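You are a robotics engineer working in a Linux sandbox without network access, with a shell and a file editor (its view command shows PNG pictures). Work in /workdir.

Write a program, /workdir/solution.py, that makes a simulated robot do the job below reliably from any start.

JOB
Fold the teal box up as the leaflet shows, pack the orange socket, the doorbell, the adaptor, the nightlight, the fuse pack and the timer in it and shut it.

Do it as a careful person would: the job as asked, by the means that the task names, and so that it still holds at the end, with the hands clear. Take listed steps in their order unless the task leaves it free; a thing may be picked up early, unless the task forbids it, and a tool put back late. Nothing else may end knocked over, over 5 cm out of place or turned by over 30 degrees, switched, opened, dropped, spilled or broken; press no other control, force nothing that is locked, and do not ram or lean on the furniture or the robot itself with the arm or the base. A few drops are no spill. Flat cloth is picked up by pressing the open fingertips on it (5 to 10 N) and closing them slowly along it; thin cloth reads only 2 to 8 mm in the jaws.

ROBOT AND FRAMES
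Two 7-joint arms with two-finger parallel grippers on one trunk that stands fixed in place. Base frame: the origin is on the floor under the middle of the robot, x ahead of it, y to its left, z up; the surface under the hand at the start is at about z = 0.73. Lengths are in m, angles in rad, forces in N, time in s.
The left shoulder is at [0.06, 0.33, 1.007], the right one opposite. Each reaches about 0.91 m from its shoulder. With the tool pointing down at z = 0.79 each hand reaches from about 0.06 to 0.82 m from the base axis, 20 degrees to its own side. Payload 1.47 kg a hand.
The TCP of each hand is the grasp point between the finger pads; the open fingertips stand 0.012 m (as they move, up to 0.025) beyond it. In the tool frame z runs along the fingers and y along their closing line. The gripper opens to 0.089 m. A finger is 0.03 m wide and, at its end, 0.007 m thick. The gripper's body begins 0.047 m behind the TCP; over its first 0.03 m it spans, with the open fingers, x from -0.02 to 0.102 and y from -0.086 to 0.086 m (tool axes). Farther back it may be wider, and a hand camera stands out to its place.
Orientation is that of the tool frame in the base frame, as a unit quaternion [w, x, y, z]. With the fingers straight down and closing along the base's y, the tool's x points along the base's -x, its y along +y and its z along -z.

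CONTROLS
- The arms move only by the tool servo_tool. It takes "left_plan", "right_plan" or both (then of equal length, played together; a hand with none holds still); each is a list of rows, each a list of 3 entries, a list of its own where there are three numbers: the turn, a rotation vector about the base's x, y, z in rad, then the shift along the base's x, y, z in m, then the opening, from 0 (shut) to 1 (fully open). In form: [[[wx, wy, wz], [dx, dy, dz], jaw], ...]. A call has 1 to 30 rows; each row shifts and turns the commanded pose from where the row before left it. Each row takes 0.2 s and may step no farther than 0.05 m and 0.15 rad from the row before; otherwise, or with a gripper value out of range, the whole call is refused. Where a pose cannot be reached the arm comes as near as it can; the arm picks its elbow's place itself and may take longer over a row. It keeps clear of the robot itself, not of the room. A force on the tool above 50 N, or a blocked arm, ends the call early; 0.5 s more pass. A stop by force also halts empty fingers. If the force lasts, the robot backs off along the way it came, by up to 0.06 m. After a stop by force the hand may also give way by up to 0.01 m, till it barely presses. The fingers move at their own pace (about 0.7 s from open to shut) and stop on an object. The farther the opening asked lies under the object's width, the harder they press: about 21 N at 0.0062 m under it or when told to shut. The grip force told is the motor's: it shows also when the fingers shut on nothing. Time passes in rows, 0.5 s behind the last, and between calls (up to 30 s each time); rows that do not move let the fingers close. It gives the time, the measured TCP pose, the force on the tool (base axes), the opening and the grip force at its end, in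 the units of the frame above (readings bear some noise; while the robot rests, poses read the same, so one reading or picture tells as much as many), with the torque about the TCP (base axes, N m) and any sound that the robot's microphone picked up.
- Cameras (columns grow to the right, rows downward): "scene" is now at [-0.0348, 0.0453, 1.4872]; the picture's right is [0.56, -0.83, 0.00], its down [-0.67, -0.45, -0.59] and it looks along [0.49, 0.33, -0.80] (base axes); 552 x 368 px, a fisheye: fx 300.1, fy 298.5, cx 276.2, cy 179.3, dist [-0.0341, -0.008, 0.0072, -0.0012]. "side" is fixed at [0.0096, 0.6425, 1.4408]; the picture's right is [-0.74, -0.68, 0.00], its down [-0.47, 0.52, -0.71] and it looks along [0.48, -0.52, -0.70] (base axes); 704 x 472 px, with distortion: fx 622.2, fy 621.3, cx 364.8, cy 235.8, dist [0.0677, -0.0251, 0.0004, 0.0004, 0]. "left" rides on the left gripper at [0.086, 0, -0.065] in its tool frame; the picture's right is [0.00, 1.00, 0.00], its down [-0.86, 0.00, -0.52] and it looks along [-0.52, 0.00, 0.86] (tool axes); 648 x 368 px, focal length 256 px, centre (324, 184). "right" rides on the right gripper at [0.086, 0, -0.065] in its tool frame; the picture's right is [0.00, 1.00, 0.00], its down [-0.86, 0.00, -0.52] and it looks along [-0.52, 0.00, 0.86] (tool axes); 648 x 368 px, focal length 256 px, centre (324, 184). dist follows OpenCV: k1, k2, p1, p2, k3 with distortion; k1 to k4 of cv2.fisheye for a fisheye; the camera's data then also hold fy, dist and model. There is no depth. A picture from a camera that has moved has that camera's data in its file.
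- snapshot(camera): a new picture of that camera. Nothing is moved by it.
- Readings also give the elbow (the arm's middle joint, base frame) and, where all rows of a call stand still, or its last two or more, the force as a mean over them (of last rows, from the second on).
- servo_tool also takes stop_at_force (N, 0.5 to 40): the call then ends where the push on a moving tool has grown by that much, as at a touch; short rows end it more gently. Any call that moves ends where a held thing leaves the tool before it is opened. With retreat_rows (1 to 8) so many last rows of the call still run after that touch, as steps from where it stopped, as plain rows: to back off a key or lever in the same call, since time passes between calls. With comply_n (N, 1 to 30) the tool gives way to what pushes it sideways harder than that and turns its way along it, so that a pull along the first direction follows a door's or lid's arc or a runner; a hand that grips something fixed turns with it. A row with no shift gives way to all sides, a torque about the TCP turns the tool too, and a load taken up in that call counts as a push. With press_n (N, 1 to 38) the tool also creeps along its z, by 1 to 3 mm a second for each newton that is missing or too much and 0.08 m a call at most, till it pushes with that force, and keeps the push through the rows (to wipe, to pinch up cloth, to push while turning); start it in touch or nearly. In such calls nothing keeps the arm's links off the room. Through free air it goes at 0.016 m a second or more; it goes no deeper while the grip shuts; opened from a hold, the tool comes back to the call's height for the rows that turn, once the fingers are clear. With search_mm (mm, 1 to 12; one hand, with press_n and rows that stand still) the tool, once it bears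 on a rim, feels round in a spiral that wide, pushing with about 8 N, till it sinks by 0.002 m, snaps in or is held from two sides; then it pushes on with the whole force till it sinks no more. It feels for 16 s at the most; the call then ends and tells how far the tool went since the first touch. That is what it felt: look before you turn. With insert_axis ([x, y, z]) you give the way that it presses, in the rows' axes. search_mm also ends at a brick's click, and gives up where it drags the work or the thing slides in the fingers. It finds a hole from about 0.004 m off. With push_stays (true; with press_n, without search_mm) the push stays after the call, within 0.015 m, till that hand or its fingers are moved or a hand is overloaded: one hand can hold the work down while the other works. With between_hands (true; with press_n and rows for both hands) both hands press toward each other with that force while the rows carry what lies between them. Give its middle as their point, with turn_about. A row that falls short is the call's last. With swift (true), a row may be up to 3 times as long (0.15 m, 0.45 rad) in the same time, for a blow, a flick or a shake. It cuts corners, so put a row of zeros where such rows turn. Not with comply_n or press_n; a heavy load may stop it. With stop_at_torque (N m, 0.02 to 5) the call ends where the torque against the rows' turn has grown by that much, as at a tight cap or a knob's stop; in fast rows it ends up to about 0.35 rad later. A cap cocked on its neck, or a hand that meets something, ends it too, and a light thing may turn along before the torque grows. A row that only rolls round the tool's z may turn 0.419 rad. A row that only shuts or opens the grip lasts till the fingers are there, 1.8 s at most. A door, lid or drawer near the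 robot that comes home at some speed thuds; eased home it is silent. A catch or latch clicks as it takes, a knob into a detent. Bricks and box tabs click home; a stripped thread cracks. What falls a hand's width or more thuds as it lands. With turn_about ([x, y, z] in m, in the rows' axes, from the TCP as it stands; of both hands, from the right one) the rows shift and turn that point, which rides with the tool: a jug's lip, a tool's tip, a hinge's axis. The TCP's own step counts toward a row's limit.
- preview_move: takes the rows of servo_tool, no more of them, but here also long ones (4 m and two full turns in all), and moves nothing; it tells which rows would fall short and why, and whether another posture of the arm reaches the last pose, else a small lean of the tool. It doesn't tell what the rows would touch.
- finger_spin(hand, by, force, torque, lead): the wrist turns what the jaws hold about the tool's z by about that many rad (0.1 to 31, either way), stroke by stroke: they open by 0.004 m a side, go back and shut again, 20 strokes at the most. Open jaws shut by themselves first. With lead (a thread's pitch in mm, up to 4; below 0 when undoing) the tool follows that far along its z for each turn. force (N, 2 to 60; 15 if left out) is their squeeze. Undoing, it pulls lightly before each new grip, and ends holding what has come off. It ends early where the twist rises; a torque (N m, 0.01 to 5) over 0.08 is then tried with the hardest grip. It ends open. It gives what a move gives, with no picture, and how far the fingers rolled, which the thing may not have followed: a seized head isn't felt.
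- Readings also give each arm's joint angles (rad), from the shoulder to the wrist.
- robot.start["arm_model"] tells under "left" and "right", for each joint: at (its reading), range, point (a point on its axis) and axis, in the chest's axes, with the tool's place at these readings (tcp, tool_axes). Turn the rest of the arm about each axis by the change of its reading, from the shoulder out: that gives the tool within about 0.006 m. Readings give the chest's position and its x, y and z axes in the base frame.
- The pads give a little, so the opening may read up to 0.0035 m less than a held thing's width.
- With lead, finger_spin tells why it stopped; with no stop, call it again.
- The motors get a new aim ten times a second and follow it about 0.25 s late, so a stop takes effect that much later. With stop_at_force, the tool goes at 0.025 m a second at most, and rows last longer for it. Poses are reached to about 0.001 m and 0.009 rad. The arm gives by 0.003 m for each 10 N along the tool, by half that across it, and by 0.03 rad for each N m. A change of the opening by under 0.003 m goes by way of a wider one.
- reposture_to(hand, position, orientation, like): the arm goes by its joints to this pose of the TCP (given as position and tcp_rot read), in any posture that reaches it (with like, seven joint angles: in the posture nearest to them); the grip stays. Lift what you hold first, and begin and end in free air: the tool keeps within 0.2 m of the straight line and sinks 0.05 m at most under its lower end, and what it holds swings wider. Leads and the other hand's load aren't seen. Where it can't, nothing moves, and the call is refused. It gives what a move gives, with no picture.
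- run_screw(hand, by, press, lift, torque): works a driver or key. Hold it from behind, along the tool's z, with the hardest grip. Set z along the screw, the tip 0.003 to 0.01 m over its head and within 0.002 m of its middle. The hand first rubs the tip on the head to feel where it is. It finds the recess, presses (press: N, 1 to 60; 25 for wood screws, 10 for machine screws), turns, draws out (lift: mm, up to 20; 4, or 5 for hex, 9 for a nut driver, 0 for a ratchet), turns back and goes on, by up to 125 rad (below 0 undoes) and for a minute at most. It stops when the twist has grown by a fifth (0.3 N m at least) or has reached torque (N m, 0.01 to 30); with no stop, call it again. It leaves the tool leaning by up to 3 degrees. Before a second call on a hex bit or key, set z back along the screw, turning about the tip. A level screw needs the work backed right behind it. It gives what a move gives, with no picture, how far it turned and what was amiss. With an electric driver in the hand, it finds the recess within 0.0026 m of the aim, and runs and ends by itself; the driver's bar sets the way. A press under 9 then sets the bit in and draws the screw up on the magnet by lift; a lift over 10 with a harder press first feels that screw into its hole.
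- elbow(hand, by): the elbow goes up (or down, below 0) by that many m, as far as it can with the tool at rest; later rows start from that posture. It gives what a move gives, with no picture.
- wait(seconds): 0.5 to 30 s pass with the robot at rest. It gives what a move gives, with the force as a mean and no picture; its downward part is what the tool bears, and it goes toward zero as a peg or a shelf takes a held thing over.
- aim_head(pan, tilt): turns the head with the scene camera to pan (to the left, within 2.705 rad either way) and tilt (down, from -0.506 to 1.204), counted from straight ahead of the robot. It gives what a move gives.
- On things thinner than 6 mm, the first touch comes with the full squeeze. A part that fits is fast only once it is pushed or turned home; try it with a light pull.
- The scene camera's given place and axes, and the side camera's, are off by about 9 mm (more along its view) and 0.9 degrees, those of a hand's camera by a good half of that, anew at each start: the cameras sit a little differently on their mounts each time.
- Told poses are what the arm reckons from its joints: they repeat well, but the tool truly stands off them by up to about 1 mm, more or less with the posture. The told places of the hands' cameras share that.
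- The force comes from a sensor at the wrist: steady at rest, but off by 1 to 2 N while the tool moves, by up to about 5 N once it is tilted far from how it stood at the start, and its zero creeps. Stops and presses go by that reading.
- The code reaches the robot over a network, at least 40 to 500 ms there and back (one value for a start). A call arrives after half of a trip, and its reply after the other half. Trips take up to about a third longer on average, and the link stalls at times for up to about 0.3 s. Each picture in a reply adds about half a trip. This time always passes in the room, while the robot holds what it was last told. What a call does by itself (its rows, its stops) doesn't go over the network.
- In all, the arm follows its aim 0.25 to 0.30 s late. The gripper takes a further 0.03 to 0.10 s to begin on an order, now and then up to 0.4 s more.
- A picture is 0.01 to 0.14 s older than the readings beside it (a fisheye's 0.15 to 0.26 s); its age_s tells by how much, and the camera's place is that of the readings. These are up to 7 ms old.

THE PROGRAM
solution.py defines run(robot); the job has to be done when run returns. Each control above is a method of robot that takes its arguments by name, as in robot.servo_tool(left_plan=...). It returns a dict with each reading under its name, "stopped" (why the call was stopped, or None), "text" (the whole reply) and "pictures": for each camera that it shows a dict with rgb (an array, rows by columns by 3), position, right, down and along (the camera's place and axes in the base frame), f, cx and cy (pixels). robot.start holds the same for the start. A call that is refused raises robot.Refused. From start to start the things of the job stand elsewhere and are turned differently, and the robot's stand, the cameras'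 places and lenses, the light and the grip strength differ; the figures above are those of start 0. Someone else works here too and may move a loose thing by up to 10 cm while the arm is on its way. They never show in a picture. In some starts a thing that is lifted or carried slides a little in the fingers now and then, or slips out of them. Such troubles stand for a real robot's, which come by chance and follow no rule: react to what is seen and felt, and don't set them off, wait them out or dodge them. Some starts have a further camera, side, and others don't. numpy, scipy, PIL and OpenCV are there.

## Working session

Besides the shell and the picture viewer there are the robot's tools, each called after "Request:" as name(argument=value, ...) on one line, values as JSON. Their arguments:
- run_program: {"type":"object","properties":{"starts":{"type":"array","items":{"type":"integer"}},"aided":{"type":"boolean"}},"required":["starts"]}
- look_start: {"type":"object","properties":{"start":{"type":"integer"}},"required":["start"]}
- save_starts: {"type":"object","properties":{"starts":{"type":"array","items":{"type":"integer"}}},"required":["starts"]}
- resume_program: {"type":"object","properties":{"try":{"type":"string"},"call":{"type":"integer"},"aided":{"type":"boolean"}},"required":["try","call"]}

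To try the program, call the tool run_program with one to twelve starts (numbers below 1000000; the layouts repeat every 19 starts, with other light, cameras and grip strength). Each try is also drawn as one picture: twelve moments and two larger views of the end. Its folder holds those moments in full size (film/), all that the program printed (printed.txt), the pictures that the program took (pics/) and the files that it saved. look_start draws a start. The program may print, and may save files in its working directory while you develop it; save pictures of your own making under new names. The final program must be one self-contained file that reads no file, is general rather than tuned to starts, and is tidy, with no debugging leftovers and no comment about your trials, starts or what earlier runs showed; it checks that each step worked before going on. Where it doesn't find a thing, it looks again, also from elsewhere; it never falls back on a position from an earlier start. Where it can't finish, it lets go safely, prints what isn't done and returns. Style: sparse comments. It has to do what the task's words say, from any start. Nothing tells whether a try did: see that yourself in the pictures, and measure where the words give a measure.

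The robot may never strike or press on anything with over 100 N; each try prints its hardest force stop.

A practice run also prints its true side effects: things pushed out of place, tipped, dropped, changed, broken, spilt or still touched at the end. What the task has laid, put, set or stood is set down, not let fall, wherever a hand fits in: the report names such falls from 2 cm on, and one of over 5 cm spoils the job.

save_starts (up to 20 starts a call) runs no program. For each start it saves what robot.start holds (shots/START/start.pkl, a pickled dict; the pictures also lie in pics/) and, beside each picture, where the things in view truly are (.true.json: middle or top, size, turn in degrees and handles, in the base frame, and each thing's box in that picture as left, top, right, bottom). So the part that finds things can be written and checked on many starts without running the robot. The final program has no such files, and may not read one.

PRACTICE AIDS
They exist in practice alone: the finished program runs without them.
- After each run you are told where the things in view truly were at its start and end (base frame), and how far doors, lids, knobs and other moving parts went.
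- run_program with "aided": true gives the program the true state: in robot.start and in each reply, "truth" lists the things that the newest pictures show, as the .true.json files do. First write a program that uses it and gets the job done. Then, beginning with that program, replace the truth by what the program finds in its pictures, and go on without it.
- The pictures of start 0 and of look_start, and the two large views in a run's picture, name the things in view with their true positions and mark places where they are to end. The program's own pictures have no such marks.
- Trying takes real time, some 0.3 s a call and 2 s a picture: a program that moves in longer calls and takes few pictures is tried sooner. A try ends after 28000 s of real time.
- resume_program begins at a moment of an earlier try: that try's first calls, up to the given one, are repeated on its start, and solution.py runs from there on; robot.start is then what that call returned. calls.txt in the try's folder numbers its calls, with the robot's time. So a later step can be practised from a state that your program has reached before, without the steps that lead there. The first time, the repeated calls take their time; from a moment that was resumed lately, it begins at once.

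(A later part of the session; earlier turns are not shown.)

```bash
cd /workdir; cat dev/core.py
```

```text
import re
from collections import namedtuple
from contextlib import suppress
from functools import cached_property, partial

import cv2
import numpy as np
from scipy.optimize import least_squares
from scipy.spatial.transform import Rotation

HANDS = ('left', 'right')
SIDE = {'left': 1, 'right': -1}
FULL_GAP = 88.8
TABLE = 0.73
CARD, UPPER_LAYER = 3, 24

Pose = namedtuple('Pose', 'p axes gap')


class Failed(Exception):
    pass


class Slipped(Failed):
    pass


def sin(a):
    return np.sin(np.radians(a))


def cos(a):
    return np.cos(np.radians(a))


def turn(x=0., y=0., z=0.):
    return Rotation.from_rotvec(np.radians([x, y, z])).as_matrix()


def aim(az, lean_x=0., lean_y=0.):
    """Axes of a hand that points down, its camera at azimuth az, its wrist leaning along x and y."""
    return turn(-lean_y, lean_x) @ turn(z=az) @ np.diag([1., -1., -1.])


def tip_depth(gap):
    """How far the fingertips stand beyond the TCP, in mm."""
    return np.sqrt(55 ** 2 - (gap / 2 - 8.9) ** 2) - 30


class Frame:
    """A frame whose own coordinates are in mm."""

    def __init__(self, origin, axes):
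        self.origin, self.axes = np.array(origin, float), axes

    @classmethod
    def on_table(cls, x, y, yaw):
        return cls((x, y, TABLE), turn(z=yaw))

    @property
    def yaw(self):
        return np.degrees(np.arctan2(self.axes[1, 0], self.axes[0, 0]))

    def point(self, p):
        return self.origin + np.asarray(p, float) @ self.axes.T / 1000

    def local(self, p):
        return (np.asarray(p) - self.origin) @ self.axes * 1000

    def sub(self, p, axes=np.eye(3)):
        return Frame(self.point(p), self.axes @ axes)

    def carried(self, old, new):
        """This frame after it has ridden with another from `old` to `new`."""
        return new.sub(old.local(self.origin), old.axes.T @ self.axes)

    def swung(self, p, axes):
        """This frame, turned about its point p."""
        return self.sub(p, axes).sub(-np.asarray(p, float))

    def pose(self, p, axes, gap=0., at=(0, 0, 0), grip=False):
        """The pose that has the point `at` of the hand, counted from the middle of its fingertips, at p."""
        axes = self.axes @ axes
        off = np.array([at[0], at[1], at[2] + tip_depth(gap)]) / 1000
        return Pose(self.point(p) - axes @ off, axes, 0. if grip else gap)


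def raised(pose, by):
    return pose._replace(p=pose.p + (0, 0, by / 1000))


def drawn_back(pose, by):
    return pose._replace(p=pose.p - pose.axes[:, 2] * by / 1000)


def wrist_of(hand, pose):
    """The wrist's place, counted from the shoulder."""
    return pose.p - 0.247 * pose.axes[:, 2] - (0.06, 0.33 * SIDE[hand], 1.007)


def within_reach(hand, pose):
    wrist = wrist_of(hand, pose)
    axial, radial = wrist @ pose.axes[:, 2], np.linalg.norm(np.cross(wrist, pose.axes[:, 2]))
    twist = angles_of(hand, pose)[0] - np.degrees(np.arctan2(wrist[1], wrist[0]))
    return np.hypot(axial, radial - 0.076) < 0.63 and np.linalg.norm(wrist) > 0.24 and abs(twist) < 150


def clearance(pose, points):
    """Roughly how far the nearest of the points is from the hand, in mm."""
    x, y, z = Frame(pose.p, pose.axes).local(points).T
    behind = tip_depth(pose.gap) - z
    finger = pose.gap / 2 + 7 + 0.44 * np.maximum(behind, 0)
    parts = ((0, 16, finger, 0, 71), (0, 30, 60 + pose.gap / 3, 66, 130), (55, 52, 40, 68, 120), (0, 50, 50, 120, 320))
    return min(np.maximum.reduce([abs(x - middle) - deep, abs(y) - wide, start - behind, behind - end]).min()
               for middle, deep, wide, start, end in parts)


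def angles_of(hand, pose, twist=0.):
    """Inverse of aim, with the azimuth on the turn that is nearest to this twist of the wrist."""
    up = -pose.axes[:, 2]
    flat = np.hypot(up[0], up[1])
    lean = up[:2] / max(flat, 1e-9) * np.degrees(np.arctan2(flat, up[2]))
    x = turn(-lean[1], lean[0]).T @ pose.axes[:, 0]
    wrist = wrist_of(hand, pose)
    middle = np.degrees(np.arctan2(wrist[1], wrist[0])) + twist
    az = (np.degrees(np.arctan2(x[1], x[0])) - middle + 180) % 360 - 180 + middle
    return np.array([az, *lean])


class Arms:
    def __init__(self, robot):
        self.robot, self.state, self.clicks = robot, robot.start, 0
        self.at, self.held = {}, {}
        for hand in HANDS:
            self.at[hand] = self.measured(hand)

    def call(self, control, **arguments):
        try:
            reply = getattr(self.robot, control)(**arguments)
        except self.robot.Refused as refusal:
            raise Failed(f'a call was refused: {refusal}') from None
        self.clicks += ' '.join(re.findall(r'heard: (.*)', reply['text'])).count('click')
        if control != 'snapshot':
            self.state = reply
        return reply

    def measured(self, hand):
        w, x, y, z = self.state[hand + '_tcp_rot']
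        gap = self.at[hand].gap if hand in self.at else min(self.gap(hand), FULL_GAP)
        return Pose(np.array(self.state[hand + '_position']), Rotation.from_quat([x, y, z, w]).as_matrix(), gap)

    def gap(self, hand):
        return self.state[hand + '_finger_gap'] * 1000

    def force(self, hand):
        return np.array(self.state[hand + '_ft_force'])

    def shifted(self, hand, by=(0, 0, 0), gap=None):
        now = self.at[hand]
        return Pose(now.p + np.asarray(by) / 1000, now.axes, now.gap if gap is None else gap)

    def spread(self, ways, step):
        """The poses of each row. Ways of equal length keep in step."""
        legs = {}
        for hand, way in ways.items():
            way = [way] if isinstance(way, Pose) else list(way)
            ends = [self.at[hand]] + way
            twist = SIDE[hand] * np.degrees(self.state[hand + '_joint angles'][6]) / 2
            turns = [angles_of(hand, self.at[hand], twist)] + [angles_of(hand, pose) for pose in way]
            legs[hand] = [(a.p, b.p, s, t, b.gap) for a, b, s, t in zip(ends, ends[1:], turns, turns[1:])]
        counts = {hand: [int(np.ceil(max(1, np.linalg.norm(q - p) * 1000 / step,
                                         (abs(t[0] - s[0]) + np.linalg.norm((t - s)[1:])) / 8.1) - 1e-6))
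                         for p, q, s, t, _ in leg] for hand, leg in legs.items()}
        if len({len(c) for c in counts.values()}) == 1:
            counts = dict.fromkeys(counts, np.max(list(counts.values()), axis=0))
        return {hand: [Pose(p + (q - p) * k / n, aim(*(s + (t - s) * k / n)), gap)
                       for (p, q, s, t, gap), n in zip(leg, counts[hand]) for k in range(1, n + 1)]
                for hand, leg in legs.items()}

    def rows(self, hand, poses):
        return [[Rotation.from_matrix(b.axes @ a.axes.T).as_rotvec().tolist(), (b.p - a.p).tolist(),
                 float(np.clip(b.gap / FULL_GAP, 0, 1))] for a, b in zip([self.at[hand]] + poses, poses)]

    def raise_elbow(self, hand):
        """Rolling a hand drags its elbow aside, till in the end a joint runs out."""
        _, pitch, swivel = np.degrees(self.state[hand + '_joint angles'][:3])
        if abs(swivel) > 20 and abs(pitch) > 8:
            self.call('elbow', hand=hand, by=0.3)

    def swing(self, hand, pose, like):
        """Goes by the joints to a posture like this one, on ways where rows would flip the wrist over."""
        turned = np.roll(Rotation.from_matrix(pose.axes).as_quat(), 1)
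        with suppress(Failed):
            self.call('reposture_to', hand=hand, position=pose.p.tolist(), orientation=turned.tolist(),
                      like=np.radians(like).tolist())
        self.at[hand] = self.measured(hand)

    def move(self, step=40., rest=1, in_air=False, **options):
        """Follows the ways given as left= and right=. Tells whether a touch ended the move."""
        ways = {hand: options.pop(hand) for hand in HANDS if hand in options}
        todo = self.spread(ways, step)
        length = max(map(len, todo.values())) + rest
        todo = {hand: poses + poses[-1:] * (length - len(poses)) for hand, poses in todo.items()}
        hitches, count = 0, 15 if in_air else 30
        while any(todo.values()):
            self.call('servo_tool', **{hand + '_plan': self.rows(hand, poses[:count]) for hand, poses in todo.items()},
                      **options)
            text, stopped = self.state['text'], self.state['stopped']
            row = re.search(r'stopped in row (\d+)', text)
            done = int(row.group(1)) if stopped and row else count
            for hand, poses in todo.items():
                self.at[hand] = poses[:done][-1]
                if stopped or hand + ' hand out of reach' in text:
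                    self.at[hand] = self.measured(hand)
            self.mind_holds()
            if stopped and 'held thing' in text and hitches < 12:
                hitches += 1
                todo = self.spread({hand: poses[max(done - 2, 0):] or poses[-1:] for hand, poses in todo.items()}, 48)
                length = max(map(len, todo.values()))
                todo = {hand: poses + poses[-1:] * (length - len(poses)) for hand, poses in todo.items()}
                continue
            if stopped and 'stop_at_force' in options and 'as much as was asked' in text:
                return True
            if stopped:
                raise Failed('a move was stopped: ' + str(stopped))
            for hand, poses in todo.items():
                if np.linalg.norm(self.at[hand].p - poses[:count][-1].p) > 0.004:
                    raise Failed(f'the {hand} hand cannot reach its place')
            todo = {hand: poses[count:] for hand, poses in todo.items()}
            for hand in todo if in_air else ():
                self.raise_elbow(hand)
        return False

    def grasps(self, hand, least, most):
        """Whether the shut jaws hold something of such a width. If so, notes that and where it was taken."""
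        if least < self.gap(hand) < most:
            self.held[hand] = self.at[hand]._replace(gap=self.gap(hand))
        return hand in self.held

    def mind_holds(self):
        for hand, taken in list(self.held.items()):
            if self.at[hand].gap or self.gap(hand) < taken.gap / 2:
                del self.held[hand]
                if not self.at[hand].gap:
                    raise Slipped(f'the {hand} hand has lost its hold')

    def both(self, way, **options):
        """Moves both hands; `way` gives each its way from its side, 1 for the left and -1 for the right."""
        return self.move(left=way(1), right=way(-1), **options)

    def travel(self, **ways):
        """A move through free air, after which the hands' places are reckoned anew."""
        self.move(rest=2, in_air=True, **ways)
        self.at.update({hand: self.measured(hand) for hand in ways})

    def lifted(self, hand, height):
        """The pose straight above the present one with the TCP at least that high over the table."""
        return raised(self.at[hand], max(0, height - (self.at[hand].p[2] - TABLE) * 1000))

    def jaws(self, rest=2, **gaps):
        self.move(rest=rest, **{hand: self.shifted(hand, gap=gap) for hand, gap in gaps.items()})

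    def wait(self, seconds):
        self.call('wait', seconds=seconds)
```

```bash
cd /workdir; cat dev/see.py
```

```text
def sample(image, uv):
    flat = uv.reshape(-1, 2).astype(np.float32)
    rows = np.resize(flat, (len(flat) // 1024 + 1, 1024, 2))
    values = cv2.remap(image, rows, None, cv2.INTER_LINEAR)
    return values.reshape(-1)[:len(flat)].reshape(uv.shape[:-1])


def unit(v):
    return v / (np.linalg.norm(v, axis=-1, keepdims=True) + 1e-12)


def disc(size):
    return cv2.getStructuringElement(cv2.MORPH_ELLIPSE, (size, size))


class View:
    """A hand camera's picture. `mount` corrects the told place of the camera, in mm and degrees."""

    def __init__(self, hand, picture, mount):
        self.hand, self.f, self.centre = hand, picture['f'], np.array([picture['cx'], picture['cy']]) - 0.5
        self.told = Frame(picture['position'], np.stack([picture[k] for k in ('right', 'down', 'along')], 1))
        self.remount(mount)
        self.rgb = cv2.GaussianBlur(picture['rgb'].astype(np.float32), (0, 0), 0.6)
        r, g, b = cv2.split(self.rgb)
        self.green = g - r
        self.teal = np.minimum(g - r, 2 * (1.25 * g - b)) / (g + r + 12)
        dark = (self.rgb.max(2) < 62) & (self.teal < 0.08)
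        thick = cv2.morphologyEx(dark.astype(np.uint8), cv2.MORPH_OPEN, disc(9))
        self.clear = cv2.erode(1 - thick, disc(9), borderValue=0).astype(np.float32)

    def remount(self, mount):
        self.eye = self.told.sub(mount[:3], turn(*mount[3:]))

    def pixels(self, points):
        p = self.eye.local(points)
        return self.centre + self.f * p[..., :2] / np.maximum(p[..., 2:], 1)

    @cached_property
    def colours(self):
        """A map for each colour, above 0 where it shows, judged against the table top nearby."""
        r, g, b = cv2.split(self.rgb)
        hue = (g - b) / np.maximum(r - b, 1)
        brown = (r - b) / (r + b + 20) * (hue > 0.15) * (hue < 0.52)
        usual = np.median(self.rgb[brown > 0.22], 0) if np.sum(brown > 0.22) > 2000 else (165., 102., 66.)
        woody = (brown > 0.4 * (usual[0] - usual[2]) / (usual[0] + usual[2] + 20)) & (r - b > 35)
        wood = np.where(woody[..., None], self.rgb, usual)[4::8, 4::8].astype(np.uint8)
        r0, g0, b0 = cv2.split(cv2.resize(cv2.medianBlur(wood, 25).astype(np.float32), r.shape[::-1]))
        warm = (r + g - 2 * b) / (r + g + b + 90) * (r0 + g0 + b0 + 90) / (r0 + g0 - 2 * b0)
        red = (r - g) / (r + g + 16)
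        cold = np.minimum(0.5 - warm, 4 * (0.08 - self.teal))
        blue = np.minimum(b - r - 25, b - 1.2 * g) / 100
        dull = np.minimum.reduce([cold, 4 * (0.11 - red), -blue])
        vivid = np.minimum((r - g) / (r0 - g0), (r - b) / (r0 - b0))
        orange = np.minimum.reduce([vivid - np.interp(r / r0, [1.15, 1.45], [1.22, 0.85]), r / r0 - 0.9, 3 * (0.56 - hue)])
        glaring = np.minimum.reduce([(r - 246) / 20, (r - b - 125) / 100, 3 * (0.62 - hue)])
        yellow = np.minimum.reduce([3 * (hue - 0.57), (r - b - 42) / 50, red * 10 + 0.4])
        pale = np.minimum.reduce([(r - 232) / 40, 5 * (0.095 - red), np.maximum(r - b - 42, -2) / 50])
        maps = dict(cold=cold, blue=blue, orange=np.minimum(np.maximum(orange, glaring), 3 * hue),
                    yellow=np.maximum(yellow, pale),
                    pink=np.minimum.reduce([cold, 5 * (red + 1.5 * (b - g) / (r + g + 16) - 0.07), r / r0 - 0.8]),
                    white=np.minimum.reduce([dull, g / g0 - 1.45]),
                    grey=np.minimum(dull, r / r0 - 0.55),
                    black=np.minimum.reduce([cold, 0.78 - r / r0, -blue]),
                    gold=np.minimum.reduce([3 * (hue - 0.52), 3 * ((r - b) / (r + b + 20) - 0.11),
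                                            np.maximum(r / r0 - 0.9, hue - 0.72)]))
        maps['wood'] = np.minimum.reduce([warm - 0.4, 3 * (0.56 - hue), (r - b - 25) / 50, -maps['orange']])
        return {name: level.astype(np.float32) for name, level in maps.items()}

    def vote(self, colour, points):
        """1 where the colour shows, -1 where it doesn't, 0 beyond the picture."""
        return np.clip(8 * sample(self.colours[colour], self.pixels(points)), -1, 1)

    def edges(self, uv, outward, reach, of_card):
        """How far along `outward` the card ends, or else the colour changes; nan where it doesn't."""
        steps = np.arange(-reach - 2, reach + 2.1, 0.5)
        line = uv[:, None] + outward[:, None] * steps[:, None]
        if of_card:
            green, teal = sample(self.green, line), sample(self.teal, line) > 0.12
            drop = np.roll(green, 1, 1) - np.roll(green, -1, 1)
            peak = np.roll(teal, 4, 1) & ~(np.roll(teal, -2, 1) & np.roll(teal, -4, 1)) & (drop > 0)
        else:
            rgb = np.stack([sample(channel, line) for channel in cv2.split(self.rgb)], -1)
            drop = np.linalg.norm(np.roll(rgb, 1, 1) - np.roll(rgb, -1, 1), axis=2)
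            peak = drop > 8
        peak &= (drop >= np.roll(drop, 1, 1)) & (drop > np.roll(drop, -1, 1)) & (np.abs(steps) <= reach)
        best = np.argmax(peak * drop / (1 + (steps / reach) ** 2 * 2), 1)
        k = np.arange(len(uv))
        before, top, after = (drop[k, np.clip(best + d, 0, len(steps) - 1)] for d in (-1, 0, 1))
        offset = steps[best] + 0.25 * (after - before) / np.maximum(2 * top - before - after, 1e-6)
        return np.where(peak.any(1), offset, np.nan)


def mirrored(half):
    return half + [(-u, v) for u, v in half[::-1]]


def panels():
    """name: (parent, direction in which it leaves its hinge, outline on the flat blank from the hinge on)"""
    table = {'base': (None, None, mirrored([(91.5, -74), (91.5, 74.5)])),
             'front': ('base', (0, 1), mirrored([(92.8, 74.5), (92.8, 123.5)])),
             'top': ('front', (0, 1), mirrored([(88.7, 123.5), (88.7, 129.5)])),
             'inner': ('top', (0, 1), mirrored([(88.7, 129.5), (85.7, 176.5)])),
             'back': ('base', (0, -1), mirrored([(90.7, -74), (90.7, -123)])),
             'lid': ('back', (0, -1), mirrored([(87, -123), (87, -261.6)])),
             'flap': ('lid', (0, -1), mirrored([(82, -261.6), (70, -301.6)]))}
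    wing = [(0, 7), (9, 9), (16, 14), (23, 21), (32, 34), (40.5, 52), (40.5, 116), (0, 131.5)]
    for su in (1, -1):
        table['side', su] = 'base', (su, 0), [(su * u, v) for u, v in ((91.5, -71), (140, -71), (140, 71), (91.5, 71))]
        table['wing', su] = 'lid', (su, 0), [(su * (87 + r), -123 - s) for r, s in wing]
        for sv, tip in ((1, 130.2), (-1, 127.3)):
            outline = (95, 71), (95, tip), (128.7, tip), (138.2, tip - 20), (138.2, 71)
            table['ear', su, sv] = ('side', su), (0, sv), [(su * u, sv * v) for u, v in outline]
    return table


class Panel:
    def __init__(self, name, parent, away, outline):
        self.parent, self.corners = parent, np.array(outline, float)
        self.hinge = np.array([*outline[0], 1.5])
        self.axis = np.array([away[1], -away[0], 0.]) if parent else None
        sides = np.roll(self.corners, -1, 0) - self.corners
        self.normals = unit(sides[:, ::-1] * (1, -1))
        self.normals *= np.sign(np.sum(self.normals * (self.corners - self.corners.mean(0)), 1))[:, None]
        self.bounds = np.sum(self.normals * self.corners, 1)
        rim = [(*(corner + side * t), 1.5, *normal, 0)
               for corner, side, normal, length in zip(self.corners, sides, self.normals, np.linalg.norm(sides, axis=1))
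               for t in np.linspace(0, 1, int(length / 5) + 2)[1:-1]]
        self.rim, self.out = np.array(rim)[:, :3], np.array(rim)[:, 3:]
        if name == 'inner':
            self.rim[(self.out[:, 1] > 0.9) & (abs(abs(self.rim[:, 0]) - 49.5) < 16.5), 1] += 3
        grid = np.mgrid[-135:136:18, -297:176:18].reshape(2, -1).T
        self.spots = np.array([(*p, 1.5) for p in grid[self.holds(grid, 3)]]).reshape(-1, 3)

    def holds(self, points, margin=0.):
        return np.all(points[:, :2] @ self.normals.T <= self.bounds - margin, 1)


PANELS = {name: Panel(name, *rest) for name, rest in panels().items()}
for _panel in PANELS.values():
    _beyond = _panel.rim + 0.4 * _panel.out
    _panel.cut = ~np.any([other.holds(_beyond) for other in PANELS.values()], 0)


class Card:
    """The box at some stage of folding: the frame of its base and the angle of each panel to its parent."""

    def __init__(self, box, angles=None):
        self.box, self.angles = box, {**dict.fromkeys(PANELS, 0.), **(angles or {})}
        self.frames = {}
        for name, panel in PANELS.items():
            parent = self.frames.get(panel.parent, box)
            angle = self.angles[name]
            self.frames[name] = parent.swung(panel.hinge, turn(*panel.axis * angle)) if angle else parent

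    def bent(self, angles):
        return Card(self.box, {**self.angles, **angles})

    def moved(self, u, v, yaw):
        return Card(self.box.sub((u, v, 0), turn(z=yaw)), self.angles)

    def hits(self, eye, points):
        """Where each ray from the eye first meets a panel, as a share of the way to its point."""
        first = np.full(len(points), np.inf)
        for name, frame in self.frames.items():
            start = frame.local(eye)
            ray = frame.local(points) - start
            t = ((3 if start[2] > 1.5 else 0) - start[2]) / np.where(ray[:, 2] == 0, 1e-9, ray[:, 2])
            met = (t > 0) & (t < first) & PANELS[name].holds(start + t[:, None] * ray)
            first[met] = t[met]
        return first

    def outline(self, view):
        """The rim points at which teal should end in this view: panel, place on it, pixel and way out."""
        eye, parts = view.eye.origin, []
        for index, (name, frame) in enumerate(self.frames.items()):
            panel, seen_from = PANELS[name], frame.local(eye)
            lit = panel.cut & (np.sum(unit(seen_from - panel.rim) * panel.out, 1) > 0.35)
            for near, chosen in ((1, slice(None)), (-1, lit)):
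                face = np.array([0, 0, near * np.sign(seen_from[2] - 1.5) * 1.5])
                rim, out, strip = panel.rim[chosen] + face, panel.out[chosen], lit[chosen]
                teal = rim + np.where(strip[:, None], 1.5 * face - 2.5 * near * out, -4 * out)
                probes = np.stack([rim, rim + np.cross(out, (0, 0, 1)), teal, rim + 2.5 * out, rim - face], 1)
                parts.append((np.full(len(rim), index), rim, strip, frame.point(probes)))
        owner, rim, strip, probes = (np.concatenate(part) for part in zip(*parts))
        uv, ahead, inner = (view.pixels(probes[:, k]) for k in range(3))
        outward = unit((ahead - uv)[:, ::-1] * (1, -1))
        depth = np.sum((uv - inner) * outward, 1)
        outward *= np.sign(depth)[:, None]
        on_rim, teal, beyond, middle = (self.hits(eye, probes[:, k]) for k in (0, 2, 3, 4))
        used = (abs(depth) > 1.2) & (sample(view.clear, uv) > 0.9) & (on_rim > 0.99) & np.isfinite(teal)
        used &= np.where(strip, middle > 0.995, np.isinf(beyond) & (teal > 0.995))
        return owner[used], rim[used], uv[used], outward[used]

    def places(self, owner, rim):
        frames = list(self.frames.values())
        origins, axes = np.array([f.origin for f in frames]), np.array([f.axes for f in frames])
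        return origins[owner] + np.einsum('nij,nj->ni', axes[owner], rim) / 1000

    def match(self, view, reach):
        owner, rim, uv, outward = self.outline(view)
        if not len(owner):
            return owner, rim, uv, outward, np.zeros(0)
        return owner, rim, uv, outward, view.edges(uv, outward, reach, True)

    def support(self, views, names=PANELS, reach=2):
        """How many of the expected rim points of these panels are seen, and how many are expected."""
        wanted = [list(PANELS).index(name) for name in names]
        offsets = np.concatenate([m[4][np.isin(m[0], wanted)] for m in (self.match(v, reach) for v in views)])
        return np.sum(np.isfinite(offsets)), len(offsets)

    def merit(self, views, names=PANELS, reach=2):
        seen, expected = self.support(views, names, reach)
        return seen - 0.5 * expected

    def fitted(self, views, free=(), mounts=None, reaches=(10, 5, 3)):
        """Fits the place, the angles named in `free` and, if given, the cameras' mounts."""
        hands, free = list(mounts or ()), list(free)

        def build(x):
            for view in views if hands else ():
                view.remount(x[3 + len(free):].reshape(-1, 6)[hands.index(view.hand)])
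            return self.moved(*x[:3]).bent(dict(zip(free, x[3:])))

        def errors(x):
            card = build(x)
            off = np.concatenate([np.sum((view.pixels(card.places(owner, rim)) - uv) * outward, 1) - offset
                                  for view, (owner, rim, uv, outward, offset) in zip(views, matches)])
            return np.append(np.sign(off) * np.sqrt(np.log1p((4 * off / reach) ** 2)) * reach / 4, (x - first) / spread)

        x = np.concatenate([np.zeros(3), [self.angles[name] for name in free], *(mounts[hand] for hand in hands)])
        first = np.concatenate([x[:3 + len(free)], np.zeros(6 * len(hands))])
        spread = np.array([50.] * 3 + [4.] * len(free) + [6, 6, 10, 0.6, 0.6, 0.6] * len(hands))
        for reach in reaches:
            card = build(x)
            matches = [[part[np.isfinite(m[4])] for part in m] for m in (card.match(view, reach) for view in views)]
            x = least_squares(errors, x, max_nfev=12, ftol=1e-4, x_scale='jac').x
        for k, hand in enumerate(hands):
            mounts[hand] = x[3 + len(free):].reshape(-1, 6)[k]
        return build(x)

    def scanned(self, views, name, angles):
        """The card with this panel at that of the angles which the views bear out best."""
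        family = [name]
        for other, panel in PANELS.items():
            family += [other] if panel.parent in family else []
        return max((self.bent({name: angle}) for angle in angles), key=lambda card: card.merit(views, family, 3))

    def refined(self, views, scans, loose):
        card = self.fitted(views, reaches=(5,))
        for name, angles in scans.items():
            card = card.scanned(views, name, angles)
        free = [name for name in PANELS if name in scans or name in loose and card.angles[name]]
        return card.fitted(views, free, reaches=(6, 3, 2))

    def searched(self, views, span, swing):
        """The place within span mm and swing degrees at which the card covers the teal in the views best."""
        faces = np.concatenate([self.frames[name].point(panel.spots) for name, panel in PANELS.items()])
        around = np.concatenate([self.frames[name].point((panel.rim + 9 * panel.out)[::2])
                                 for name, panel in PANELS.items()])
        shifts = np.mgrid[-span:span:17j, -span:span:17j, 0:1].reshape(3, -1).T
        yaws, best = np.linspace(-swing, swing, 2 * int(swing / 6 + 3) + 1), []
        sets = []
        for view in views:
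            ring = around[np.isinf(self.hits(view.eye.origin, around))]
            signs = np.concatenate([np.ones(len(faces)), -np.ones(len(ring))])
            level = np.clip((view.teal - 0.12) * 10, -1, 1) * view.clear
            sets.append((view, self.box.local(np.concatenate([faces, ring])), signs, cv2.blur(level, (5, 5))))
        for yaw in yaws:
            merit = sum(sample(level, view.pixels(self.box.point(points @ turn(z=yaw).T + shifts[:, None]))) @ signs
                        for view, points, signs, level in sets)
            best.append((merit.max(), *shifts[merit.argmax(), :2], yaw))
        return self.moved(*max(best)[1:])
```

```bash
cd /workdir; cat dev/things.py dev/table.py dev/work.py
```

```text
def likeliest(pairs):
    return max(pairs, key=lambda pair: pair[0])


class Thing:
    """A block that lies flat. Its frame is under the middle of its body, with x along it, toward any pins."""

    def __init__(self, size, fillet, tint, patches, pins=0):
        self.length, self.width, self.height = size
        self.fillet, self.tint, self.pins = fillet, tint, pins
        half = np.array([self.length, self.width, 0]) / 2
        top = np.mgrid[-1:1:9j, -1:1:7j, 0:1].reshape(3, -1).T * (half - 3.5) + (0, 0, self.height)
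        shades = np.array([patches(*p[:2]) for p in top])
        self.patches = {colour: top[shades == colour] for colour in sorted(set(shades)) if colour}
        self.mark = patches(self.length / 4, 0)
        rim = [(*(out * half + t * side), *out) for way, side in (np.eye(3)[[0, 1]], np.eye(3)[[1, 0]])
               for out in (way, -way) for t in np.linspace(-1, 1, 12) * (side @ half - 5)]
        self.rim, self.out = np.array(rim)[:, :3], np.array(rim)[:, 3:]
        ends = [(self.length / 2 + x, y, 12) for x in np.linspace(0, pins, 4) for y in (-10, 0, 10)]
        self.shell = np.vstack([self.rim + (0, 0, self.height), ends])
        self.top = top

    def beside(self, frame, points):
        """How far outside the thing's outline each point is, seen from above."""
        x, y, _ = frame.local(points).T
        return np.maximum(abs(x - self.pins / 2) - (self.length + self.pins) / 2, abs(y) - self.width / 2)

    def contour(self, eye, beyond=0.):
        """The outline as seen from these places in the thing's frame: the foot of near sides, the top of far ones."""
        look = eye[..., None, :] - self.rim - (0, 0, self.height / 2)
        slope = np.arctan2(np.sum(look * self.out, -1), look[..., 2])[..., None]
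        z = np.where(slope > 0, self.fillet, self.height - self.fillet) - self.fillet * np.sin(slope)
        return self.rim + (beyond + self.fillet * (np.cos(slope) - 1)) * self.out + z * (0, 0, 1)

    def merit(self, view, origins, axes):
        """How well the colours bear out the thing at each of these places; 1 at best."""
        def placed(points):
            return origins[:, None] + points @ axes.T / 1000
        top = np.concatenate([view.vote(colour, placed(points)) for colour, points in self.patches.items()], 1)
        around = view.vote(self.tint, placed(self.contour((view.eye.origin - origins) @ axes * 1000, 4)))
        return 0.6 * top.mean(1) - 0.4 * around.mean(1)

    def worth(self, view, frame):
        return self.merit(view, frame.origin[None], frame.axes)[0]

    def pin_merit(self, view, frame):
        pins = np.array([[(self.length / 2 + x, y + dy, 10) for dy in (-2, -1, 0, 1, 2)]
                         for x in (6, 9, 12, 15) for y in (-9.5, 9.5)])
        between = np.array([(self.length / 2 + x, 0, 10) for x in (6, 9, 12, 15)])
        return (view.vote('gold', frame.point(pins)).max(1).mean() - view.vote('gold', frame.point(between)).mean()) / 2

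    def fitted(self, view, frame):
        """The frame that fits the edges, and the share of them that is seen."""
        def errors(x):
            moved = frame.sub((*x[:2], 0), turn(z=x[2]))
            return np.append((np.sum((view.pixels(moved.point(rim)) - uv) * outward, 1) - offset)[seen], x / 20)

        for millimetres in (4, 2.5, 1.5):
            rim = self.contour(frame.local(view.eye.origin))
            near = rim[:, 2] < self.height / 2
            brow = self.rim - 0.3 * self.fillet * self.out + (0, 0, self.height - 0.3 * self.fillet)
            rim, out = np.vstack([rim, brow[near]]), np.vstack([self.out, self.out[near]])
            uv, ahead, outer = (view.pixels(frame.point(rim + d)) for d in (0, np.cross(out, (0, 0, 1)), out))
            outward = unit((ahead - uv)[:, ::-1] * (1, -1))
            reach = max(1.5, round(2 * millimetres * np.median(abs(np.sum((outer - uv) * outward, 1)))) / 2)
            offset = view.edges(uv, outward, reach, False)
            seen = np.isfinite(offset)
            x = least_squares(errors, np.zeros(3), loss='cauchy', f_scale=reach / 3, max_nfev=10).x
            frame = frame.sub((*x[:2], 0), turn(z=x[2]))
        return frame, seen.mean()

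    def near(self, view, point):
        """The best place for the thing around this point, and its merit."""
        frame = Frame(point, np.eye(3))
        for span, yaws, slack in ((16, np.arange(0, 360, 12), 0), (4, np.arange(-12, 13, 3), 0.02)):
            origins = frame.origin + np.mgrid[-span:span:9j, -span:span:9j, 0:1].reshape(3, -1).T / 1000
            merits = np.array([self.merit(view, origins, turn(z=frame.yaw + yaw)) for yaw in yaws])
            if merits.max() < 0.2:
                return 0., None
            turned, shifted = np.argwhere(merits >= merits.max() - slack)[:None if slack else 1].T
            frame = Frame(origins[shifted].mean(0), turn(z=frame.yaw + yaws[turned].mean()))
        frame, seen = self.fitted(view, frame)
        if self.pins:
            turned = [frame.sub((0, 0, 0), turn(z=angle)) for angle in (0, 90, 180, 270)]
            frame, seen = self.fitted(view, max(turned, key=lambda f: self.worth(view, f) + self.pin_merit(view, f)))
        return 0.7 * self.worth(view, frame) + 0.3 * seen, frame

    def find(self, view, allowed):
        """The likeliest place of the thing in this view among the points that `allowed` accepts, and its merit."""
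        grid = np.mgrid[0.1:0.9:0.004, -0.6:0.7:0.004, 0:1].transpose(1, 2, 3, 0)[:, :, 0] + (0, 0, TABLE)
        marked = np.maximum(view.vote(self.mark, grid + (0, 0, self.height / 1000)), 0)
        peaks = (cv2.blur(marked, (6, 6)) - cv2.blur(marked, (30, 30))) * allowed(grid)
        found = [(0., None)]
        while len(found) < 9 and peaks.max() > 0.25 and found[-1][0] < 0.93:
            i, j = np.unravel_index(peaks.argmax(), peaks.shape)
            blob = np.zeros(peaks.shape, bool)
            blob[max(i - 12, 0):i + 13, max(j - 12, 0):j + 13] = True
            found.append(self.near(view, grid[blob & (peaks > 0.6 * peaks[i, j])].mean(0)))
            peaks[blob] = 0
        return likeliest(found)


def dial(x, y):
    return 'blue' if 8 < np.hypot(x, y) < 16 else 'grey' if np.hypot(x, y) > 22 else ''


THINGS = {
    'nightlight': Thing((42, 36, 20), 2.5, 'cold', lambda x, y: 'pink' if x > 3 else 'white' if x < -3 else '', 18),
    'orange socket': Thing((90, 37, 21), 3, 'orange', lambda x, y: 'orange'),
    'doorbell': Thing((68, 30, 18), 3, 'cold', lambda x, y: 'white' if x > -5 or abs(y) > 10 else ''),
    'fuse pack': Thing((50, 34, 20), 0, 'yellow', lambda x, y: 'yellow'),
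    'adaptor': Thing((36, 34, 20), 3, 'cold', lambda x, y: 'black', 18),
    'timer': Thing((44, 44, 18), 3, 'cold', dial, 18)}


PLAN = np.mgrid[0.1:0.95:0.005, -0.55:0.6:0.005, 0:1].transpose(1, 2, 3, 0)[:, :, 0] + (0, 0, TABLE)


class Table:
    """The bare table top on PLAN, its near edge, and the leaflet that stands at the back of it."""

    def __init__(self, views, card):
        votes = np.array([view.vote('wood', PLAN) * sample(view.clear, view.pixels(PLAN)) for view in views])
        covered = np.isfinite(card.hits(card.box.point((0, 0, 1e4)), PLAN.reshape(-1, 3))).reshape(PLAN.shape[:2])
        self.bare = cv2.morphologyEx(((votes.max(0) > 0) | covered).astype(np.uint8), cv2.MORPH_CLOSE, disc(3))
        x, y = PLAN[:, 0, 0], PLAN[0, :, 1]
        self.edge = np.median(x[cv2.morphologyEx(self.bare, cv2.MORPH_OPEN, disc(5)).argmax(0)][abs(y - 0.1) < 0.35])
        paper = (votes.min(0) < 0) & (self.bare == 0) & (x > self.edge + 0.2)[:, None]
        paper = cv2.morphologyEx(paper.astype(np.uint8), cv2.MORPH_OPEN, disc(13))
        foot = np.where(paper.any(0) & (y > -0.4), x[paper.argmax(0)] - 0.0025, np.inf)
        lines = [(at, slope) for at in np.arange(self.edge + 0.23, 0.93, 0.003) for slope in np.arange(-0.5, 0.5, 0.02)]
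        on = max((abs(at + slope * y - foot) < 0.006 for at, slope in lines), key=np.sum)
        if on.sum() < 30:
            raise Failed('the leaflet was not found')
        on &= abs(y - np.median(y[on])) < 0.3
        self.line = np.polyfit(y[on], foot[on], 1)
        left = y[np.flatnonzero(np.convolve(on, np.ones(9), 'same') > 6).max()] + 0.035
        across, up = np.mgrid[left:left - 0.47:-0.01, 0:0.28:0.01].reshape(2, -1)
        self.leaflet = np.stack([self.foot(across) + 0.42 * up, across, TABLE + up], 1)

    def foot(self, y):
        return np.polyval(self.line, y)


def folding_place(table):
    x = min(max(0.45, table.edge + 0.16), table.foot(np.array([0, 0.1])).min() - 0.205)
    return Frame.on_table(x, 0, 0)


def packing_place(table):
    x = min(0.38, table.foot(np.array([-0.17, 0.15])).min() - 0.235)
    return Frame.on_table(max(x, table.edge + 0.078), 0, 90)


def over(x, y, height, az):
    return Pose(np.array([x, y, TABLE + height / 1000]), aim(az), 0.)


class Job(Arms):
    """The arms, and what is known of the cameras, the table, the box and the things."""

    def __init__(self, robot):
        super().__init__(robot)
        self.mounts = {hand: np.zeros(6) for hand in HANDS}
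        self.card = self.table = None
        self.places, self.packed = {}, []

    @property
    def box(self):
        return self.card.box

    def view(self, hand):
        return View(hand, self.call('snapshot', camera=hand)['pictures'][hand], self.mounts[hand])

    def travel(self, **ways):
        """Bends the ways round the leaflet."""
        def drawn_in(pose):
            while clearance(pose, self.table.leaflet) < 3:
                pose = pose._replace(p=pose.p - (0.004, 0, 0))
            return pose
        if self.table:
            ways = {hand: [drawn_in(pose) for pose in way[:-1]] + way[-1:] for hand, way in self.spread(ways, 36).items()}
        super().travel(**ways)

    def views_from(self, **ways):
        self.travel(**ways)
        return [self.view(hand) for hand in ways]

    def survey(self):
        """Finds the blank, calibrates the cameras on it, and finds the table's bounds and the things."""
        views = self.views_from(left=over(0.40, 0.22, 270, -170), right=over(0.40, -0.17, 270, 179))
        views += self.views_from(left=over(0.50, 0.22, 290, 0), right=over(0.50, -0.17, 290, 0))
        for attempt in range(3):
            card = Card(Frame.on_table(0.45, -0.1, 0)).searched(views, 170, 180).searched(views, 24, 6)
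            x, y = np.clip(card.box.origin[:2] - (0.03, 0), (0.36, -0.22), (0.48, 0.05))
            views += self.views_from(left=over(x, y + 0.12, 170 + 30 * attempt, 80),
                                     right=over(x, y - 0.2, 170 + 30 * attempt, -80))
            self.card = card.fitted(views, mounts=self.mounts, reaches=(14, 8, 4, 2))
            seen, expected = self.card.support(views)
            if seen > 0.6 * expected > 300:
                break
        else:
            raise Failed('the flat box was not found')
        views += self.views_from(**{hand: Frame.on_table(x, y, 0).pose((0, 125 * s, 115), aim(-90 * s, 0, 38 * s))
                                    for hand, s in SIDE.items()})
        self.card = self.card.fitted(views, mounts=self.mounts, reaches=(4, 3, 2))
        self.table = Table(views, self.card)
        for name in THINGS:
            if not self.spot(name, views):
                self.search(name)

    def surveyed(self):
        return len(self.places) == len(THINGS)

    def in_tray(self, point):
        u, v, _ = self.box.local(point)
        return self.card.angles['front'] > 45 and abs(u) < 90 and abs(v) < 72

    def way_to(self, pose, height):
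        """A way for the left hand, at least that high. It enters and leaves the tray clear of the lid."""
        def gate(like, level):
            return like._replace(p=np.append(self.box.point((250, 20, 0))[:2], level.p[2]))
        inside = self.in_tray(self.at['left'].p)
        start = self.lifted('left', max(height, 100 * inside))
        if inside == self.in_tray(pose.p):
            return [start, pose]
        return [start, gate(start, start), pose] if inside else [start, gate(pose, start), gate(pose, pose), pose]

    def sighting(self, thing, view, allowed):
        """In the tray a thing lies higher, on the card or on others, and is partly hidden by the walls."""
        merit, frame = thing.find(view, allowed)
        if frame is None or not self.in_tray(frame.origin):
            return merit, frame
        back = view.eye.origin - frame.point((0, 0, thing.height))
        levels = [thing.near(view, frame.origin + back / back[2] * level / 1000) for level in (CARD, UPPER_LAYER)]
        return likeliest((merit + bonus, frame) for (merit, frame), bonus in zip(levels, (0.15, 0.07)))

    def spot(self, name, views, close=False, least=0.83):
        """Looks for the thing in these views, if `close` only around its last place, and notes where it is."""
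        def allowed(points):
            x, y = points[..., 0], points[..., 1]
            on_table = (x > self.table.edge - 0.03) & ((x < self.table.foot(y)) | (y > self.table.leaflet[0, 1] - 0.05))
            return on_table & (not close or np.linalg.norm(points - last.origin, axis=-1) < 0.15)
        last = self.places.get(name)
        merit, frame = likeliest(self.sighting(THINGS[name], view, allowed) for view in views)
        if merit > 0.6 and last and np.linalg.norm(frame.origin - last.origin) < 0.008:
            merit += 0.2 * (abs(cos(frame.yaw - last.yaw)) > cos(8))
        if merit > least:
            self.places[name] = frame
        return merit > least

    def search(self, name):
        for x, y, height, az in ((0.45, 0.3, 220, -140), (0.45, 0.1, 250, -170), (0.5, 0.3, 250, 0), (0.45, 0.4, 200, 80),
                                 (0.42, 0.1, 250, -90), (0.6, 0.35, 320, 0), (0.56, 0.1, 320, -60), (0.38, 0.05, 220, 80)):
            if self.spot(name, self.views_from(left=[self.lifted('left', height), over(x, y, height, az)])):
                return
        raise Failed(f'the {name} was not found')

    def look_below(self, name):
        """Finds a thing that has just left the left hand."""
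        self.places[name] = Frame.on_table(*self.at['left'].p[:2], self.places[name].yaw)
        self.move(left=self.lifted('left', 100), step=15, rest=0)
        if not self.spot(name, self.views_from(left=self.lifted('left', 150)._replace(gap=FULL_GAP)), True, 0.7):
            self.search(name)

    def settle(self, card):
        self.places.update({name: self.places[name].carried(self.box, card.box) for name in self.packed})
        self.card = card

    def measure(self, scans, loose=(), states=(), views=None):
        """Fits the box to pictures from both hands, as it last was and in each of the `states`, and keeps the best.
        `scans` gives the angles that some panels may stand at; the `loose` ones may have moved a little."""
        def best(cards):
            return max(cards, key=lambda card: card.merit(views))
        views = views or [self.view(hand) for hand in HANDS]
        guesses = [self.card.bent(state) for state in states] + [self.card]
        for span, swing in ((0, 0), (24, 6), (120, 60)):
            found = [card.searched(views, span, swing).searched(views, 16, 4) if span else card for card in guesses]
            box = best(card.fitted(views, reaches=(10, 5)) for card in found).box
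            card = best(Card(box, card.angles).refined(views, scans, loose) for card in guesses)
            seen, expected = card.support(views)
            if seen > 0.6 * expected > 30:
                self.settle(card)
                return card.angles
        raise Failed('the box was lost from sight')

    def look(self, poses, scans, loose=(), states=()):
        """Takes the hands up and apart to these poses, and measures the box from there, or else from higher up."""
        def measured_from(up):
            ways = {}
            for hand, pose in poses.items():
                above, pose = self.lifted(hand, 130), raised(pose, up)
                ways[hand] = [above, above._replace(p=np.append(pose.p[:2], max(pose.p[2], above.p[2]))), pose]
            self.travel(**ways)
            return self.measure(scans, loose, states)
        for up in (0, 60):
            with suppress(Failed):
                return measured_from(up)
        return measured_from(120)

    def put_back(self, hand):
        """Lets go of what the hand holds where it was taken."""
        taken = self.held[hand]
        pose, is_card = taken._replace(gap=0.), taken.gap < 15
        if not is_card:
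            self.travel(left=self.way_to(raised(pose, 65), 70))
        self.move(**{hand: pose}, stop_at_force=15 if is_card else 5)
        self.jaws(**{hand: taken.gap + 6})

    def let_go(self):
        """Sets down what is held, and takes the hands up."""
        for hand in HANDS[::-1]:
            with suppress(Failed):
                if hand in self.held:
                    self.put_back(hand)
            with suppress(Failed):
                self.jaws(**{hand: min(self.gap(hand) + 8, FULL_GAP)})
                self.move(**{hand: drawn_back(self.at[hand], 45)}, step=10)
                self.move(**{hand: self.lifted(hand, 180)}, step=20)
```

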